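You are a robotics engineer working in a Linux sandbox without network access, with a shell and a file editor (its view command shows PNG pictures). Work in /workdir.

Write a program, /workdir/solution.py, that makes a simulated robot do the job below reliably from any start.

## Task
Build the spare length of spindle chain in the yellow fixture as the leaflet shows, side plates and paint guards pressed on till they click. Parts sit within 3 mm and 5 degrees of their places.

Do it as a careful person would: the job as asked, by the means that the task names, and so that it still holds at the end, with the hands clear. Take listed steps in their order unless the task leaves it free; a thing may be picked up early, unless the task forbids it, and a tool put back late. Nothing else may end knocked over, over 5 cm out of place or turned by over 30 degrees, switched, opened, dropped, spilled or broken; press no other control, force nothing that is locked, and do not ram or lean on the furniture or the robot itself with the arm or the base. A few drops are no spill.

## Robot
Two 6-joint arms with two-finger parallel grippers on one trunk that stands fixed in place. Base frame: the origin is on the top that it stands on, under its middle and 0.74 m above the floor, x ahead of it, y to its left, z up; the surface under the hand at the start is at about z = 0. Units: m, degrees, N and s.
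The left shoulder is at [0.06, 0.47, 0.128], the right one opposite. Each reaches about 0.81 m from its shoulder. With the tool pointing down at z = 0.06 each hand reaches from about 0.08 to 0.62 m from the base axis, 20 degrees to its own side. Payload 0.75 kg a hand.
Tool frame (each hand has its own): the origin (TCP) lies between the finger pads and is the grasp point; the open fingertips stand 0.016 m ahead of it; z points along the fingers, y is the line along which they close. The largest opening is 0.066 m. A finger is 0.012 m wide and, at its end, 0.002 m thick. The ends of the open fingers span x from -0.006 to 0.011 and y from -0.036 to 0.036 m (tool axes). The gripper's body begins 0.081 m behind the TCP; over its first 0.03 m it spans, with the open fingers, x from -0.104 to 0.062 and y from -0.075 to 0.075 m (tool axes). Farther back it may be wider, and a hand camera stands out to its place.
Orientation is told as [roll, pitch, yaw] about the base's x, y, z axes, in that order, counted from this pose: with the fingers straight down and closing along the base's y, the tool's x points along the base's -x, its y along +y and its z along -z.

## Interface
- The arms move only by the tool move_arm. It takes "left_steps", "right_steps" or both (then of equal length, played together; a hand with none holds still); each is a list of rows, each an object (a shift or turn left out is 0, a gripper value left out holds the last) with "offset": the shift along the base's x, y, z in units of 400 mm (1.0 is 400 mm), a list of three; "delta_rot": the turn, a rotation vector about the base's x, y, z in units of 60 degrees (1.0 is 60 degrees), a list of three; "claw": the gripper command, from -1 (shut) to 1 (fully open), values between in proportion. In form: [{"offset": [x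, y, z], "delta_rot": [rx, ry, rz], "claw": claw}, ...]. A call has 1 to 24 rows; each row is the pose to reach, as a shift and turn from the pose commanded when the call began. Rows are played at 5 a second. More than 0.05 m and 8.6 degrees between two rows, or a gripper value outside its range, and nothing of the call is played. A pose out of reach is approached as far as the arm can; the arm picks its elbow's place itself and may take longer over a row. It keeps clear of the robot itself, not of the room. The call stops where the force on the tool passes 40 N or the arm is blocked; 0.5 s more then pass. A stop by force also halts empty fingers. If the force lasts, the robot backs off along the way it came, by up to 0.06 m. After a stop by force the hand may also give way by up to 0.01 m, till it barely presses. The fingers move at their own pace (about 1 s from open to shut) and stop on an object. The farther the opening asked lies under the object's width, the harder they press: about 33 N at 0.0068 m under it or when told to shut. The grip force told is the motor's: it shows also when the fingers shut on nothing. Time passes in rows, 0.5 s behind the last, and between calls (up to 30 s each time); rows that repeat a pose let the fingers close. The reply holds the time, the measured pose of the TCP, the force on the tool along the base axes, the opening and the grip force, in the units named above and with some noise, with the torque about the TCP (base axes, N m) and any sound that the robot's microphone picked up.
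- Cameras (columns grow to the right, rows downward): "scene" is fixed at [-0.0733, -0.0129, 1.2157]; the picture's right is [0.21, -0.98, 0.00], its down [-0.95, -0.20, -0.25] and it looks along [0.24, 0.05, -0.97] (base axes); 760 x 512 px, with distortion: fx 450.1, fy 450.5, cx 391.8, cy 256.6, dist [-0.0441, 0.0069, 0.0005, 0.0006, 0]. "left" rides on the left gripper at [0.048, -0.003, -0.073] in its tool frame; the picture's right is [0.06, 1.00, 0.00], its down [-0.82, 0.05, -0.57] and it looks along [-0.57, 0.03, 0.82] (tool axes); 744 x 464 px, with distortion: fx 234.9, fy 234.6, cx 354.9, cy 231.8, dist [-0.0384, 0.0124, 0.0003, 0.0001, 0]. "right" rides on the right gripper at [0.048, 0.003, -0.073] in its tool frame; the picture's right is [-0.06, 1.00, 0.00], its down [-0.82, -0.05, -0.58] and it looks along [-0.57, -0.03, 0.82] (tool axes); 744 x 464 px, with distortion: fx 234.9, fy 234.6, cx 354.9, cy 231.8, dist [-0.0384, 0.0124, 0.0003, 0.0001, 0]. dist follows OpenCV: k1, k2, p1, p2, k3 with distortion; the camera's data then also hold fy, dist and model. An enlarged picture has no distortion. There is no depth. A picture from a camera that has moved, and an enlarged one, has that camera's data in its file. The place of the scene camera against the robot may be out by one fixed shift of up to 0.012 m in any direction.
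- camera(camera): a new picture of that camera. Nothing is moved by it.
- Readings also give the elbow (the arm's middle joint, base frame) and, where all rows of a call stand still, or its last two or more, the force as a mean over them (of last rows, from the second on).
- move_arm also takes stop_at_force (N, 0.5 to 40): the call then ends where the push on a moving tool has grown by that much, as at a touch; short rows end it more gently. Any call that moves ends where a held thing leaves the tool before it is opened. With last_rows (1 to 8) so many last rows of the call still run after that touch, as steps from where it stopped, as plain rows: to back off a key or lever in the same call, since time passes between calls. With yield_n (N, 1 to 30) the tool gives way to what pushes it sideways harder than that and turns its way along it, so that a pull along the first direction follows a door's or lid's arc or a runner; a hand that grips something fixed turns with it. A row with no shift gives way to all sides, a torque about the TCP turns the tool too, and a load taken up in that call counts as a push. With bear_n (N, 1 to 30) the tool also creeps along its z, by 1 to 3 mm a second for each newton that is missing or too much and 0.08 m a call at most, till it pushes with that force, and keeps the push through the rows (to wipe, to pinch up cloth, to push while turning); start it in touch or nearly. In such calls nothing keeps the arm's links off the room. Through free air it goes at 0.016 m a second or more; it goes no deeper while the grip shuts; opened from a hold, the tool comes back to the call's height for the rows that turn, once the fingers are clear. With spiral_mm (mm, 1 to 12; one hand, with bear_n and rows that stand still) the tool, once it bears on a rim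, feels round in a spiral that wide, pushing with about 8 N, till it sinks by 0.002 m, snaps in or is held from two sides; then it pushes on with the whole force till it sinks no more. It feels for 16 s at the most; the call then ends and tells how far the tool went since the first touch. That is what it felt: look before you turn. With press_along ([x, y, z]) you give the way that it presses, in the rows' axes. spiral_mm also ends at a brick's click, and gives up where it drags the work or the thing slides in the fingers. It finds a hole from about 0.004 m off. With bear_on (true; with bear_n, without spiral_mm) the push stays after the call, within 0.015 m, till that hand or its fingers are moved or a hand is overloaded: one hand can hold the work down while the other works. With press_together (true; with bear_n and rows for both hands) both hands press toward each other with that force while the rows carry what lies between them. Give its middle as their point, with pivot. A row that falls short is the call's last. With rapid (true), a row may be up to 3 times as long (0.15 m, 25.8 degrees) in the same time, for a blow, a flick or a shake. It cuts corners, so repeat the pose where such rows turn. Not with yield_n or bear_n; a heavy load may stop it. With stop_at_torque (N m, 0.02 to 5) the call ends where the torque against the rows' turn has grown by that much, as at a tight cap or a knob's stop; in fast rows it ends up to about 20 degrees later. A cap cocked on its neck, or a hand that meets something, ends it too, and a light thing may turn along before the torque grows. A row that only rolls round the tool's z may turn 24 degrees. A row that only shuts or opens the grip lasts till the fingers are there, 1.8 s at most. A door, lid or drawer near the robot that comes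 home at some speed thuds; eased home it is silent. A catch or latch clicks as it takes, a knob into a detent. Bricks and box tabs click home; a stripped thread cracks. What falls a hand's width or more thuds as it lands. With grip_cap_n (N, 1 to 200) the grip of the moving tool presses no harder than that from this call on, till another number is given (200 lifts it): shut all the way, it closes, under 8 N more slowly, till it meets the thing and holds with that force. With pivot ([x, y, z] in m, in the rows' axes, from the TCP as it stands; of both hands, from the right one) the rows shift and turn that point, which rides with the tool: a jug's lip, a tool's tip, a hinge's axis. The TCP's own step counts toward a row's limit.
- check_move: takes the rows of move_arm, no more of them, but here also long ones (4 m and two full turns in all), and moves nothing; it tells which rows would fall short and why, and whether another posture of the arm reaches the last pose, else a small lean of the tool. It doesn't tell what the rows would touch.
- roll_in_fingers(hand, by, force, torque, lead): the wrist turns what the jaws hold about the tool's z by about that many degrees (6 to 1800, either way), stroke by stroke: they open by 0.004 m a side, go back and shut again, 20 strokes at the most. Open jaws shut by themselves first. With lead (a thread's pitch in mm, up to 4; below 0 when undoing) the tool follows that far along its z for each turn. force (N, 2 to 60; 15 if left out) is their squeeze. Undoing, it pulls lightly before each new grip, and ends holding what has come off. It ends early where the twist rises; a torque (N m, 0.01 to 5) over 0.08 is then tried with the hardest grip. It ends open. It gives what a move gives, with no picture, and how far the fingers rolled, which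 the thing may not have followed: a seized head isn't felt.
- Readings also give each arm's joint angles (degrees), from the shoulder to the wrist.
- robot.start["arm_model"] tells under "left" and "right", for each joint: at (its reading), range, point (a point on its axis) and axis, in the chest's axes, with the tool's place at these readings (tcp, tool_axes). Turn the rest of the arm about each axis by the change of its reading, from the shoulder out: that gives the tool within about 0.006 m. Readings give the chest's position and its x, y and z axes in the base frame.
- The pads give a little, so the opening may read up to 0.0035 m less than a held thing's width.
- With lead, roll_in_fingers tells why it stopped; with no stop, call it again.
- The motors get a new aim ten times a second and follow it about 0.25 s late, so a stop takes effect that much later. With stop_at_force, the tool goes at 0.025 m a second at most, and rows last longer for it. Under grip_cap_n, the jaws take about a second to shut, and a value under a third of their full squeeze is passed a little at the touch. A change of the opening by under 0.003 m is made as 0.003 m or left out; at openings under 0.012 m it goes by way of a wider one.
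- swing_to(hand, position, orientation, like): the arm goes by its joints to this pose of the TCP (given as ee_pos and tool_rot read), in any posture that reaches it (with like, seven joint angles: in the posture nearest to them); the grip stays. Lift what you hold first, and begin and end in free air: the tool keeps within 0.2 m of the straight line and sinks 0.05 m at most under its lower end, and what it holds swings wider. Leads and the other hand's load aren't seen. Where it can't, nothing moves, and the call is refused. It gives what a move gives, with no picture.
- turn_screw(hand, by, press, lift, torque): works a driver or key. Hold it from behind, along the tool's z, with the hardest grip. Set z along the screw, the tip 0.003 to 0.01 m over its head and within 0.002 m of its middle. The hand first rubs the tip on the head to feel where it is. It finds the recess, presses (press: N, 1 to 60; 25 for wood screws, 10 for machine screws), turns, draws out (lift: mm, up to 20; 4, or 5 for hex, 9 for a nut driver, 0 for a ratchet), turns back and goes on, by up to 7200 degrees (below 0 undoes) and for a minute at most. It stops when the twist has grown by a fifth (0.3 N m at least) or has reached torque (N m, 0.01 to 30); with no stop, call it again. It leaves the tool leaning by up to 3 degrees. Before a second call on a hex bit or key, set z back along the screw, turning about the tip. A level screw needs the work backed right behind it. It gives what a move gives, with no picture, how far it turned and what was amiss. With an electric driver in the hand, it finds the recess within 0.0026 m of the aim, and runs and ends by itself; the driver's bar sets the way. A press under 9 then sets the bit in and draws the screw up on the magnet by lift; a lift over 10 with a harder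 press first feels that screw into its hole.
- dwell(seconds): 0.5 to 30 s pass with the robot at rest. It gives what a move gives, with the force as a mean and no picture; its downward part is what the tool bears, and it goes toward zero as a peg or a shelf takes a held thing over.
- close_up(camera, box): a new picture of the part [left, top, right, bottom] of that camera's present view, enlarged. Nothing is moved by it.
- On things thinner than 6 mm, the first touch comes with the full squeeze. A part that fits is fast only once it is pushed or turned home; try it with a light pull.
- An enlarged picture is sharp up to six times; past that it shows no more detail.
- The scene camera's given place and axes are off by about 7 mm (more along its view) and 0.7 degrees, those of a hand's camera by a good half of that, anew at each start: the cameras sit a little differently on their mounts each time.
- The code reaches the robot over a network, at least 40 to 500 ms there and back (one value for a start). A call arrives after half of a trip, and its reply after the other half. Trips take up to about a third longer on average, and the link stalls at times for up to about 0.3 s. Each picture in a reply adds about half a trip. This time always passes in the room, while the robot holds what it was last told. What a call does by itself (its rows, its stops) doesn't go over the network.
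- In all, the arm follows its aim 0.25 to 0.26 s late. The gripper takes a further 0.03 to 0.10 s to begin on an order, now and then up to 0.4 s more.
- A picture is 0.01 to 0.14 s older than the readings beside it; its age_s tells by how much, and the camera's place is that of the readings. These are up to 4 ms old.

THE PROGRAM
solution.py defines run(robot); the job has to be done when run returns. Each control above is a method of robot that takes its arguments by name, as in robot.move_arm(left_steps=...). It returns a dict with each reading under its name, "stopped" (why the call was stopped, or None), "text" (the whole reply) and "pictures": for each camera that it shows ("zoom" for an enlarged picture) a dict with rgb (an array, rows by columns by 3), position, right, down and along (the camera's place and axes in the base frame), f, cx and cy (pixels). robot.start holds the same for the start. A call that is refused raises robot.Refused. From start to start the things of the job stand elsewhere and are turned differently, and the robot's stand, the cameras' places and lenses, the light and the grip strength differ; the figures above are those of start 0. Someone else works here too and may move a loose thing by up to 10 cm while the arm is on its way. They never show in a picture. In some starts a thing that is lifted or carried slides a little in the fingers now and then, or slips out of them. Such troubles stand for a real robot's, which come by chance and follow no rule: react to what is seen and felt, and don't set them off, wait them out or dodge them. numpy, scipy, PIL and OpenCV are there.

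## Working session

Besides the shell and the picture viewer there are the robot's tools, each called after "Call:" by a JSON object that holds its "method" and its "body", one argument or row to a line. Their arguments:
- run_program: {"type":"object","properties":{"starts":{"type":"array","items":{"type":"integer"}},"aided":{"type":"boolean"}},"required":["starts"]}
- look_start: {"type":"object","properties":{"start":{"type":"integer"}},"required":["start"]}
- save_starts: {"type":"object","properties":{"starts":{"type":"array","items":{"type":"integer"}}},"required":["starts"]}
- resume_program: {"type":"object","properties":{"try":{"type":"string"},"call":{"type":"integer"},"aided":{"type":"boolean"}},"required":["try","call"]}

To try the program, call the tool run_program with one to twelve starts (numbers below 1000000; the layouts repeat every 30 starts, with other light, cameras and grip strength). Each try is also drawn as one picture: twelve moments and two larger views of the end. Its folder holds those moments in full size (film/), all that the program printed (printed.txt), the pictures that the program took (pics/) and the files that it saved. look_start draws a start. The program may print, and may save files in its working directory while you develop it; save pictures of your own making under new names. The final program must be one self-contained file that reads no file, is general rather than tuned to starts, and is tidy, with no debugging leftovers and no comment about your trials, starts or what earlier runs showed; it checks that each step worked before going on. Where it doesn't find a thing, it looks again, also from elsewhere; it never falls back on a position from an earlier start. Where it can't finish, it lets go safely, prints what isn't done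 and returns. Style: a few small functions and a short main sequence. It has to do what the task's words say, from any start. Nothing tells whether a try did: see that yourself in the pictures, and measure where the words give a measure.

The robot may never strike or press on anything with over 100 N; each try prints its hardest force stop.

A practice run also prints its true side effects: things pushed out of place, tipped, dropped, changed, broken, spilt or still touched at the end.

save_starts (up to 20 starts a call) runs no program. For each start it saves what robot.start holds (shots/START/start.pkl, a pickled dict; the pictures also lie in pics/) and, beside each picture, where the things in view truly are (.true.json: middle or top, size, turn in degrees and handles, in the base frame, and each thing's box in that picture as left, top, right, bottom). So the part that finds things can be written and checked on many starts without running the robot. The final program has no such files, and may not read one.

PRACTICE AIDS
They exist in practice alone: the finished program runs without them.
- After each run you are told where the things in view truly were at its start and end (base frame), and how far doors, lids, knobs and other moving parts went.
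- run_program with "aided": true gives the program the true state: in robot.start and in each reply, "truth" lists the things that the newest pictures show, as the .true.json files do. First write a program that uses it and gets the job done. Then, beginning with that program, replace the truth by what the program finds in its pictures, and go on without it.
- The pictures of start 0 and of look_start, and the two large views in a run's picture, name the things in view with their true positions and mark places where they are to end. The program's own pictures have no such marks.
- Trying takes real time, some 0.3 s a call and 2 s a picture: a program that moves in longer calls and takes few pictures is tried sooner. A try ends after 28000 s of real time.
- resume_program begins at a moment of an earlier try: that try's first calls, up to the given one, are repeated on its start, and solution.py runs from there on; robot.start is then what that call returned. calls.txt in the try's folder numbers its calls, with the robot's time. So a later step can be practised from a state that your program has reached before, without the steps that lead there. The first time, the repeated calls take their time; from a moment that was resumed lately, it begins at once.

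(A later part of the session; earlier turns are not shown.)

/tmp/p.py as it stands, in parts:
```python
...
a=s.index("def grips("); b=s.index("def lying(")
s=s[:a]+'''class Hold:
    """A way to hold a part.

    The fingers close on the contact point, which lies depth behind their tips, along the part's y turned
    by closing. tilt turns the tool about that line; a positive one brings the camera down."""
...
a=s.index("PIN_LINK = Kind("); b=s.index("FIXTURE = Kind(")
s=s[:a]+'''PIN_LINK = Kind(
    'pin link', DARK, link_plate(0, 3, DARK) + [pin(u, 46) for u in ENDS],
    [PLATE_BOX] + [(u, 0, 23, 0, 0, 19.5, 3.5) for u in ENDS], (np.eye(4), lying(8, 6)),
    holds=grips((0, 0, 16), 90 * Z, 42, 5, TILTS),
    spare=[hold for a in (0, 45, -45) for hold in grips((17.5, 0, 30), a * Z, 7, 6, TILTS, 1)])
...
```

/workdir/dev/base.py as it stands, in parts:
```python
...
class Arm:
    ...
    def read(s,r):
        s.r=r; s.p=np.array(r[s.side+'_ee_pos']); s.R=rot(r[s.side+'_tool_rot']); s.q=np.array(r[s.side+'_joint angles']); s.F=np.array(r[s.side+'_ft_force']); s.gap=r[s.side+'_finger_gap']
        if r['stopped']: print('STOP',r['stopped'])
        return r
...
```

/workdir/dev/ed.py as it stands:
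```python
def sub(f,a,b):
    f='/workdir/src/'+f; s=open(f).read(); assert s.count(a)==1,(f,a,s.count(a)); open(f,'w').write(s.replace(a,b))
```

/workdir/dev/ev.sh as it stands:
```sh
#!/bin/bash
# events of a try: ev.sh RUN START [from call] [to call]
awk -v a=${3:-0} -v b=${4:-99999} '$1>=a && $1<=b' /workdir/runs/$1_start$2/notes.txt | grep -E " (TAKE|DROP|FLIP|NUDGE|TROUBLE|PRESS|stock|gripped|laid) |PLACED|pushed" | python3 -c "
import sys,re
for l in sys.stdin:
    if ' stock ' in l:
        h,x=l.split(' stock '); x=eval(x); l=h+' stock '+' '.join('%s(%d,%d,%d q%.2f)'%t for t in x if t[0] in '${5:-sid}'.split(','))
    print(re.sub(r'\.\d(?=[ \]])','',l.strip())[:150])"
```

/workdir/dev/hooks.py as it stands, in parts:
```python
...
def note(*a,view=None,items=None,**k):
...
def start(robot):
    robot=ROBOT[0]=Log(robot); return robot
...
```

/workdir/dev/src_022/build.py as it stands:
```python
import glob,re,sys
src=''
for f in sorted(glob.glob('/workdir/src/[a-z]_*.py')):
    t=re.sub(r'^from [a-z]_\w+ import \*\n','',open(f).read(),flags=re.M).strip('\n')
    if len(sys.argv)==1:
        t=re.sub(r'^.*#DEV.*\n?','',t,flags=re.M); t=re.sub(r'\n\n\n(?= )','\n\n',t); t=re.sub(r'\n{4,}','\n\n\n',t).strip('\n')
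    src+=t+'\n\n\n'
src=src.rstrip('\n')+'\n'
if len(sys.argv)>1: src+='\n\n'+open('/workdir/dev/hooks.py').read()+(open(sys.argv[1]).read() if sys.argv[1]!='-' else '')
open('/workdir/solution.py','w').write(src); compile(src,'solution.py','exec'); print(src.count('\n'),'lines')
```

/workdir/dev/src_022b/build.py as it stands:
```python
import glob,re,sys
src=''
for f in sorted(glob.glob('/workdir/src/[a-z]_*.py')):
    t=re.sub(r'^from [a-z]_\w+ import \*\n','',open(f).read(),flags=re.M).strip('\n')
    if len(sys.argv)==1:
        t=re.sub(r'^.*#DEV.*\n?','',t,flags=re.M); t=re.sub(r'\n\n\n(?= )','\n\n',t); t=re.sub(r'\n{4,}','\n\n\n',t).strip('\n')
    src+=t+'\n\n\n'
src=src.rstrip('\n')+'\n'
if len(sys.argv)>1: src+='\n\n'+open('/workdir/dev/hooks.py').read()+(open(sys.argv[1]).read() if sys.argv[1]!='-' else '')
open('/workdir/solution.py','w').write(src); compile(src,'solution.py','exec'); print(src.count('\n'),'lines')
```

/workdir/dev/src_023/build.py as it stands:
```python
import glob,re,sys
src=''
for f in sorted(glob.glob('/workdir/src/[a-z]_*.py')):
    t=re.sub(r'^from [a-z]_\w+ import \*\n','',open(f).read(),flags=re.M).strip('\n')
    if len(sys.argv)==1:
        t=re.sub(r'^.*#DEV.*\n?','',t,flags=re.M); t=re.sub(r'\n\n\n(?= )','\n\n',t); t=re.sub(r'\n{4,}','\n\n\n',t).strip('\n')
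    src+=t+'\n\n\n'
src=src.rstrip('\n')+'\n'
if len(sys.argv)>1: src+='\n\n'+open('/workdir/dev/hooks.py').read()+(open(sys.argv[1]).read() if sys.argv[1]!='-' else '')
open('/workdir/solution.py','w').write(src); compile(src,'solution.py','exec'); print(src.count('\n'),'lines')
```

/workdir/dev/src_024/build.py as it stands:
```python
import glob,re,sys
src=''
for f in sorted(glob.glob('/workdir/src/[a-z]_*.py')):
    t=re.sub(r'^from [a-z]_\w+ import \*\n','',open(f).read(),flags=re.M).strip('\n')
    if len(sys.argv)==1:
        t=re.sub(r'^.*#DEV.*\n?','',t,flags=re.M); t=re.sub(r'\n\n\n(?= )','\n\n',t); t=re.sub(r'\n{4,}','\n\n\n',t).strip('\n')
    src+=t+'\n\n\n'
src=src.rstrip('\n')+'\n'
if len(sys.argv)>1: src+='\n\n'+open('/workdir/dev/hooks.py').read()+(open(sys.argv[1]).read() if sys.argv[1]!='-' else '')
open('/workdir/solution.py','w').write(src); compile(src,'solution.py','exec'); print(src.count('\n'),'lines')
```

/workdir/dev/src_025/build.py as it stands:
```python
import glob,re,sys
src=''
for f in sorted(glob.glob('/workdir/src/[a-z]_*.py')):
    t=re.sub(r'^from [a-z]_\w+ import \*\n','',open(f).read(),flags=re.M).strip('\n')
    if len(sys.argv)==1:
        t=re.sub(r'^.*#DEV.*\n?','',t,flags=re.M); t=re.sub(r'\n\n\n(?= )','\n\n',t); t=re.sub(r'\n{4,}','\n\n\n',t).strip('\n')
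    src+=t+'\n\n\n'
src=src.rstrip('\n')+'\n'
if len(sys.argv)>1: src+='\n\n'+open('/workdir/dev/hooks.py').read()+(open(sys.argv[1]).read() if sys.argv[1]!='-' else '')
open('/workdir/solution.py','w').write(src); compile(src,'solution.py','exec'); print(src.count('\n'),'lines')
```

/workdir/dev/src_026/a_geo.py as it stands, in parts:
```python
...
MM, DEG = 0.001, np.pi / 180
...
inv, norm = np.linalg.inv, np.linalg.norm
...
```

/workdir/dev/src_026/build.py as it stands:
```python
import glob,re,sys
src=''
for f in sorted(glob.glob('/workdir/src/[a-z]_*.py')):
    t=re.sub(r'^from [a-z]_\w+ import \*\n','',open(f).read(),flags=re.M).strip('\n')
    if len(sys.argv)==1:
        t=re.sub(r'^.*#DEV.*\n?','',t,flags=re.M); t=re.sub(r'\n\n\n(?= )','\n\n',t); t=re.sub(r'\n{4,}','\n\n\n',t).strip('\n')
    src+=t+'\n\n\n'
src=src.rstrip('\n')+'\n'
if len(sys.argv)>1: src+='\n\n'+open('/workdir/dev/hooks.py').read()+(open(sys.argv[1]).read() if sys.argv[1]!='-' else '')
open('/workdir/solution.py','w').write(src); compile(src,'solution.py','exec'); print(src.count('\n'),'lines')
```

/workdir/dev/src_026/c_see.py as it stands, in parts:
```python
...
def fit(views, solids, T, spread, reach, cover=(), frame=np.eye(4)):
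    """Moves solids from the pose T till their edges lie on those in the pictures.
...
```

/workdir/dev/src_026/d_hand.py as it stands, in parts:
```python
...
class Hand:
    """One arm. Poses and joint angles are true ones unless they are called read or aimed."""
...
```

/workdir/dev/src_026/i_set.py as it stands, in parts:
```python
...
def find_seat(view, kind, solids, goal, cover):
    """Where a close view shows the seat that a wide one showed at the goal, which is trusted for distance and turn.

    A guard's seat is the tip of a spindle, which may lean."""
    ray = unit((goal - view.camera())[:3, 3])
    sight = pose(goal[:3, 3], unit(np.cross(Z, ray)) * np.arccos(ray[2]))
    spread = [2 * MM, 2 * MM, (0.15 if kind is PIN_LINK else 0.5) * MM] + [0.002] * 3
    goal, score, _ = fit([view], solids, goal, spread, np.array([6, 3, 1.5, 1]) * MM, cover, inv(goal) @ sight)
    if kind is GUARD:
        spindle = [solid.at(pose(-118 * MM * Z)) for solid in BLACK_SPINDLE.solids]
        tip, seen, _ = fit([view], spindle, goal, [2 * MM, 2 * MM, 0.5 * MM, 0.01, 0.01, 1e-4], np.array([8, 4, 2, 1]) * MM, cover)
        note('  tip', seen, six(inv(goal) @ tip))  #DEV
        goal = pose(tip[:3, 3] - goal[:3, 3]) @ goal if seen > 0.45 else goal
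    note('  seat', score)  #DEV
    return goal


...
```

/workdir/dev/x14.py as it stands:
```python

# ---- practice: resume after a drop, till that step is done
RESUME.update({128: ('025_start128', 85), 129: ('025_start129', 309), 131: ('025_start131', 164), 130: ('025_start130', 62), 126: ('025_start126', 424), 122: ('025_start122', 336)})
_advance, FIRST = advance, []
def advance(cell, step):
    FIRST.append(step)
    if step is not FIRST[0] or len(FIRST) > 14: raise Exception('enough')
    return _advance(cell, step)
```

Call:
{"method": "resume_program", "body": {
  "try": "025_start129",
  "call": 309,
  "aided": true
}}

```text
start 129: the program ran to its end; ended at 666 s after 0 calls; force stops 0; side effects: none; picture: runs/027_start129/film.png
truly, at the start (base frame, m): pin link middle [0.07, 0.294, 0.023], turned 114.0 degrees; pin link middle [0.354, 0.259, 0.023], turned 10.0 degrees; pin link middle [0.121, 0.196, 0.023], turned 138.0 degrees; roller link middle [0.33, 0.315, 0.009], turned -30.0 degrees; roller link middle [0.363, 0.166, 0.009], turned -105.0 degrees; roller link middle [0.198, 0.387, 0.009], turned -46.0 degrees; roller link middle [0.347, 0.087, 0.009], turned 26.0 degrees; silver spindle middle [0.444, -0.065, 0.089], turned 92.0 degrees; black spindle middle [0.438, 0.085, 0.077], turned 92.0 degrees; black spindle middle [0.44, 0.035, 0.077], turned 92.0 degrees; silver spindle middle [0.446, -0.115, 0.089], turned 92.0 degrees; black spindle middle [0.442, -0.015, 0.077], turned 92.0 degrees; side plate middle [0.247, -0.14, 0.022], turned -105.0 degrees; side plate middle [0.292, -0.152, 0.022], turned -105.0 degrees; side plate middle [0.336, -0.163, 0.022], turned -105.0 degrees; paint guard middle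 [0.165, 0.132, 0.01], turned -65.0 degrees
truly, at the end (base frame, m): pin link middle [0.258, 0.02, 0.035], turned 90.0 degrees; pin link middle [0.258, 0.09, 0.035], turned 90.0 degrees; pin link middle [0.258, 0.16, 0.035], turned -89.0 degrees; roller link middle [0.258, 0.126, 0.024], turned -90.0 degrees; roller link middle [0.258, 0.195, 0.024], turned 90.0 degrees; roller link middle [0.258, 0.055, 0.024], turned 90.0 degrees; roller link middle [0.258, -0.016, 0.024], turned 90.0 degrees; black spindle middle [0.436, 0.135, 0.077], turned 92.0 degrees; silver spindle middle [0.444, -0.065, 0.089], turned 92.0 degrees; black spindle middle [0.439, 0.086, 0.077], turned 91.0 degrees; black spindle middle [0.44, 0.035, 0.077], turned 92.0 degrees; silver spindle middle [0.446, -0.115, 0.089], turned 92.0 degrees; black spindle middle [0.442, -0.015, 0.077], turned 92.0 degrees; side plate middle [0.247, -0.14, 0.022], turned -105.0 degrees; side plate middle [0.259, 0.09, 0.036], turned 90.0 degrees; side plate middle [0.258, 0.02, 0.035], turned -90.0 degrees
CRASH KeyError('left')
```

```bash
cd /workdir && cat >> dev/hooks.py <<'EOF'
_hand_init=Hand.__init__
Hand.__init__=lambda s,robot,side: None if robot.start['time']>1 else _hand_init(s,robot,side)
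EOF
python3 src/build.py dev/x14.py; rm -rf runs/026_start128/pics runs/027_start129/pics
```

```text
1854 lines
```

Call:
{"method": "resume_program", "body": {
  "try": "025_start128",
  "call": 85,
  "aided": true
}}

```text
start 128: the program ran to its end; ended at 417 s after 99 calls; force stops 0; side effects: none; picture: runs/028_start128/film.png
truly, at the start (base frame, m): pin link middle [0.379, 0.262, 0.023], turned -41.0 degrees; pin link middle [0.115, 0.213, 0.023], turned -40.0 degrees; pin link middle [0.138, 0.013, 0.023], turned -171.0 degrees; roller link middle [0.311, -0.048, 0.009], turned 86.0 degrees; roller link middle [0.141, -0.039, 0.009], turned -140.0 degrees; roller link middle [0.261, 0.229, 0.009], turned 84.0 degrees; roller link middle [0.437, 0.068, 0.009], turned -80.0 degrees; black spindle middle [0.407, -0.045, 0.077], turned 99.0 degrees; silver spindle middle [0.44, -0.242, 0.089], turned 99.0 degrees; black spindle middle [0.415, -0.094, 0.077], turned 99.0 degrees; black spindle middle [0.424, -0.143, 0.077], turned 99.0 degrees; silver spindle middle [0.448, -0.291, 0.089], turned 99.0 degrees; black spindle middle [0.432, -0.192, 0.077], turned 99.0 degrees; side plate middle [0.228, -0.266, 0.022], turned -87.0 degrees; side plate middle [0.274, -0.264, 0.022], turned -87.0 degrees; side plate middle [0.32, -0.261, 0.022], turned -87.0 degrees
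truly, at the end (base frame, m): pin link middle [0.258, 0.06, 0.035], turned -90.0 degrees; pin link middle [0.258, -0.01, 0.035], turned 89.0 degrees; pin link middle [0.258, -0.081, 0.035], turned 91.0 degrees; roller link middle [0.311, -0.048, 0.009], turned 86.0 degrees; roller link middle [0.141, -0.039, 0.009], turned -140.0 degrees; roller link middle [0.261, 0.229, 0.009], turned 84.0 degrees; roller link middle [0.437, 0.068, 0.009], turned -80.0 degrees; black spindle middle [0.407, -0.045, 0.077], turned 99.0 degrees; silver spindle middle [0.44, -0.242, 0.089], turned 99.0 degrees; black spindle middle [0.415, -0.094, 0.077], turned 99.0 degrees; black spindle middle [0.424, -0.143, 0.077], turned 99.0 degrees; silver spindle middle [0.448, -0.291, 0.089], turned 99.0 degrees; black spindle middle [0.432, -0.192, 0.077], turned 99.0 degrees; side plate middle [0.228, -0.266, 0.022], turned -87.0 degrees; paint guard middle [0.324, -0.139, 0.01], turned 80.0 degrees; paint guard middle [0.377, 0.029, 0.01], turned -95.0 degrees
Trying again: the right arm stopped: stopped in row 7 (right hand): the held thing left the tool; the commanded pose is now the measured one
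CRASH Exception('enough')
```

```bash
cd /workdir; dev/ev.sh 028 128 0 999 pin; grep " spot " runs/028_start128/notes.txt | cut -c1-90
```

```text
112 217s stock pin(220,-5,13 q0.43)
112 217s TAKE pin link right 57 8.86 [219 -4 13] [176 -200 8]
120 260s gripped 40.80 miss=[-3 2 4 -0 -0 0] F=[-2 -1 1]
122 264s TROUBLE the right arm stopped: stopped in row 7 (right hand): the held thing left the tool; the commanded pose is now the measured one
147 311s stock pin(195,-19,6 q0.69)
147 311s TAKE pin link right 53 6.94 [195 -18 5] [137 -137 0]
154 352s gripped 41.10 miss=[-0 -1 2 0 0 0] F=[-0 -3 4]
159 363s laid F=[-0 -3 7] off=[-1 1 1 0 0 -0]
161 366s TAKE pin link right 0 0.88 [137 -137 23] [257 -12 12]
168 377s gripped 40.80 miss=[1 0 0 0 0 -0] F=[0 2 7]
184 417s PLACED pin link 0.59 off=[-0 0 0 -0 0 -1]
115 254s spot pin link 0.30 step=[-3.0 -2.4 5.4 0.4 2.4 1.1]
118 257s spot pin link 0.26 step=[0.2 -0.1 0.4 0.5 -0.5 -0.6]
149 345s spot pin link 0.37 step=[1.4 -1.6 4.2 -0.3 0.8 0.1]
152 348s spot pin link 0.53 step=[-1.9 0.6 0.1 -0.5 -0.1 -0.6]
163 370s spot pin link 0.59 step=[0.2 3.0 1.1 -0.7 0.4 -1.5]
166 373s spot pin link 0.61 step=[-0.3 0.0 -0.2 0.0 -0.0 0.0]
```

Call:
{"method": "resume_program", "body": {
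  "try": "025_start129",
  "call": 309,
  "aided": true
}}

```text
start 129: the program ran to its end; ended at 869 s after 97 calls; force stops 0; side effects: none; picture: runs/029_start129/film.png
truly, at the start (base frame, m): pin link middle [0.07, 0.294, 0.023], turned 114.0 degrees; pin link middle [0.354, 0.259, 0.023], turned 10.0 degrees; pin link middle [0.121, 0.196, 0.023], turned 138.0 degrees; roller link middle [0.33, 0.315, 0.009], turned -30.0 degrees; roller link middle [0.363, 0.166, 0.009], turned -105.0 degrees; roller link middle [0.198, 0.387, 0.009], turned -46.0 degrees; roller link middle [0.347, 0.087, 0.009], turned 26.0 degrees; silver spindle middle [0.444, -0.065, 0.089], turned 92.0 degrees; black spindle middle [0.438, 0.085, 0.077], turned 92.0 degrees; black spindle middle [0.44, 0.035, 0.077], turned 92.0 degrees; silver spindle middle [0.446, -0.115, 0.089], turned 92.0 degrees; black spindle middle [0.442, -0.015, 0.077], turned 92.0 degrees; side plate middle [0.247, -0.14, 0.022], turned -105.0 degrees; side plate middle [0.292, -0.152, 0.022], turned -105.0 degrees; side plate middle [0.336, -0.163, 0.022], turned -105.0 degrees; paint guard middle [0.165, 0.132, 0.01], turned -65.0 degrees
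truly, at the end (base frame, m): pin link middle [0.258, 0.02, 0.035], turned 90.0 degrees; pin link middle [0.258, 0.09, 0.035], turned 90.0 degrees; pin link middle [0.258, 0.161, 0.035], turned -90.0 degrees; roller link middle [0.258, 0.125, 0.024], turned -89.0 degrees; roller link middle [0.258, 0.196, 0.024], turned 89.0 degrees; roller link middle [0.258, 0.055, 0.024], turned 90.0 degrees; roller link middle [0.258, -0.016, 0.024], turned 90.0 degrees; black spindle middle [0.436, 0.135, 0.077], turned 92.0 degrees; silver spindle middle [0.444, -0.065, 0.089], turned 92.0 degrees; black spindle middle [0.439, 0.086, 0.077], turned 91.0 degrees; black spindle middle [0.44, 0.035, 0.077], turned 92.0 degrees; silver spindle middle [0.446, -0.115, 0.089], turned 92.0 degrees; black spindle middle [0.442, -0.015, 0.077], turned 92.0 degrees; side plate middle [0.258, 0.161, 0.035], turned 90.0 degrees; side plate middle [0.258, 0.09, 0.035], turned 90.0 degrees; side plate middle [0.258, 0.02, 0.035], turned -90.0 degrees
CRASH Exception('enough')
```

```bash
cd /workdir && python3 src/build.py && python3 - <<'EOF'
import ast,re,collections
src=open('/workdir/solution.py').read(); t=ast.parse(src)
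names=collections.Counter(re.findall(r'[A-Za-z_]\w*',src))
defs=set()
for n in ast.walk(t):
    if isinstance(n,(ast.FunctionDef,ast.ClassDef)): defs.add(n.name)
    if isinstance(n,ast.Name) and isinstance(n.ctx,ast.Store): defs.add(n.id)
    if isinstance(n,ast.Attribute) and isinstance(n.ctx,ast.Store): defs.add(n.attr)
    if isinstance(n,ast.alias): defs.add((n.asname or n.name).split('.')[0])
print('once:',[d for d in defs if names[d]==1])
for f in ast.walk(t):
    if isinstance(f,ast.FunctionDef):
        st={n.id for n in ast.walk(f) if isinstance(n,ast.Name) and isinstance(n.ctx,ast.Store)}|{a.arg for a in f.args.args}
        ld={n.id for n in ast.walk(f) if isinstance(n,ast.Name) and isinstance(n.ctx,ast.Load)}
        un=st-ld-{'_','self'}
        if un: print(f.name,'unused',un)
import builtins
top={n.id for n in ast.walk(t) if isinstance(n,ast.Name) and isinstance(n.ctx,ast.Load)}
args={a.arg for f in ast.walk(t) if isinstance(f,(ast.FunctionDef,ast.Lambda)) for a in f.args.args+([f.args.kwarg] if f.args.kwarg else [])}
print('undefined:',top-defs-args-set(dir(builtins)))
print('long lines',sum(len(l)>140 for l in src.split('\n')),max(map(len,src.split('\n'))))
print(sorted([(f.end_lineno-f.lineno+1,f.name) for f in ast.walk(t) if isinstance(f,ast.FunctionDef)])[-8:])
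print([i for i,l in enumerate(src.split('\n'),1) if l.startswith('def ') and src.split('\n')[i-2].strip() and not src.split('\n')[i-2].startswith('#')])
EOF
```

```text
1725 lines
once: ['run']
find_seat unused {'score'}
undefined: {'trouble'}
long lines 12 147
[(18, 'take'), (19, 'take_stock'), (20, 'press'), (20, 'register'), (24, 'find_path'), (26, 'advance'), (32, 'outline'), (35, 'fit')]
[]
```

```bash
cd /workdir && python3 - <<'EOF'
import sys; sys.path.insert(0,'/workdir/dev')
from ed import sub
sub('i_set.py','''    goal, score, _ = fit([view], solids, goal, spread, np.array([6, 3, 1.5, 1]) * MM, cover, inv(goal) @ sight)''','''    goal = fit([view], solids, goal, spread, np.array([6, 3, 1.5, 1]) * MM, cover, inv(goal) @ sight)[0]''')
sub('i_set.py','''    note('  seat', score)  #DEV
''','')
EOF
python3 src/build.py - && rm -rf dev/src_026 && cp -r src dev/src_030; df -h /workdir | tail -1; free -m | head -2; timeout 400 python3 dev/mock.py 5 2>&1 | tail -2
```

```text
1845 lines
/dev/vda        252G   11G   71G  13% /
               total        used        free      shared  buff/cache   available
Mem:            3984         375        3579          13         276        3609
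         ~~~~^^^^^^^^^^^
FileNotFoundError: [Errno 2] No such file or directory: '/workdir/dev/sv5.pkl'
```

```bash
cd /workdir && timeout 500 python3 dev/mock.py 12 2>&1 | tail -2
```

```text
The chain is built.
mock 12 seated 20 snapped 7 sim 919s real 172s
```

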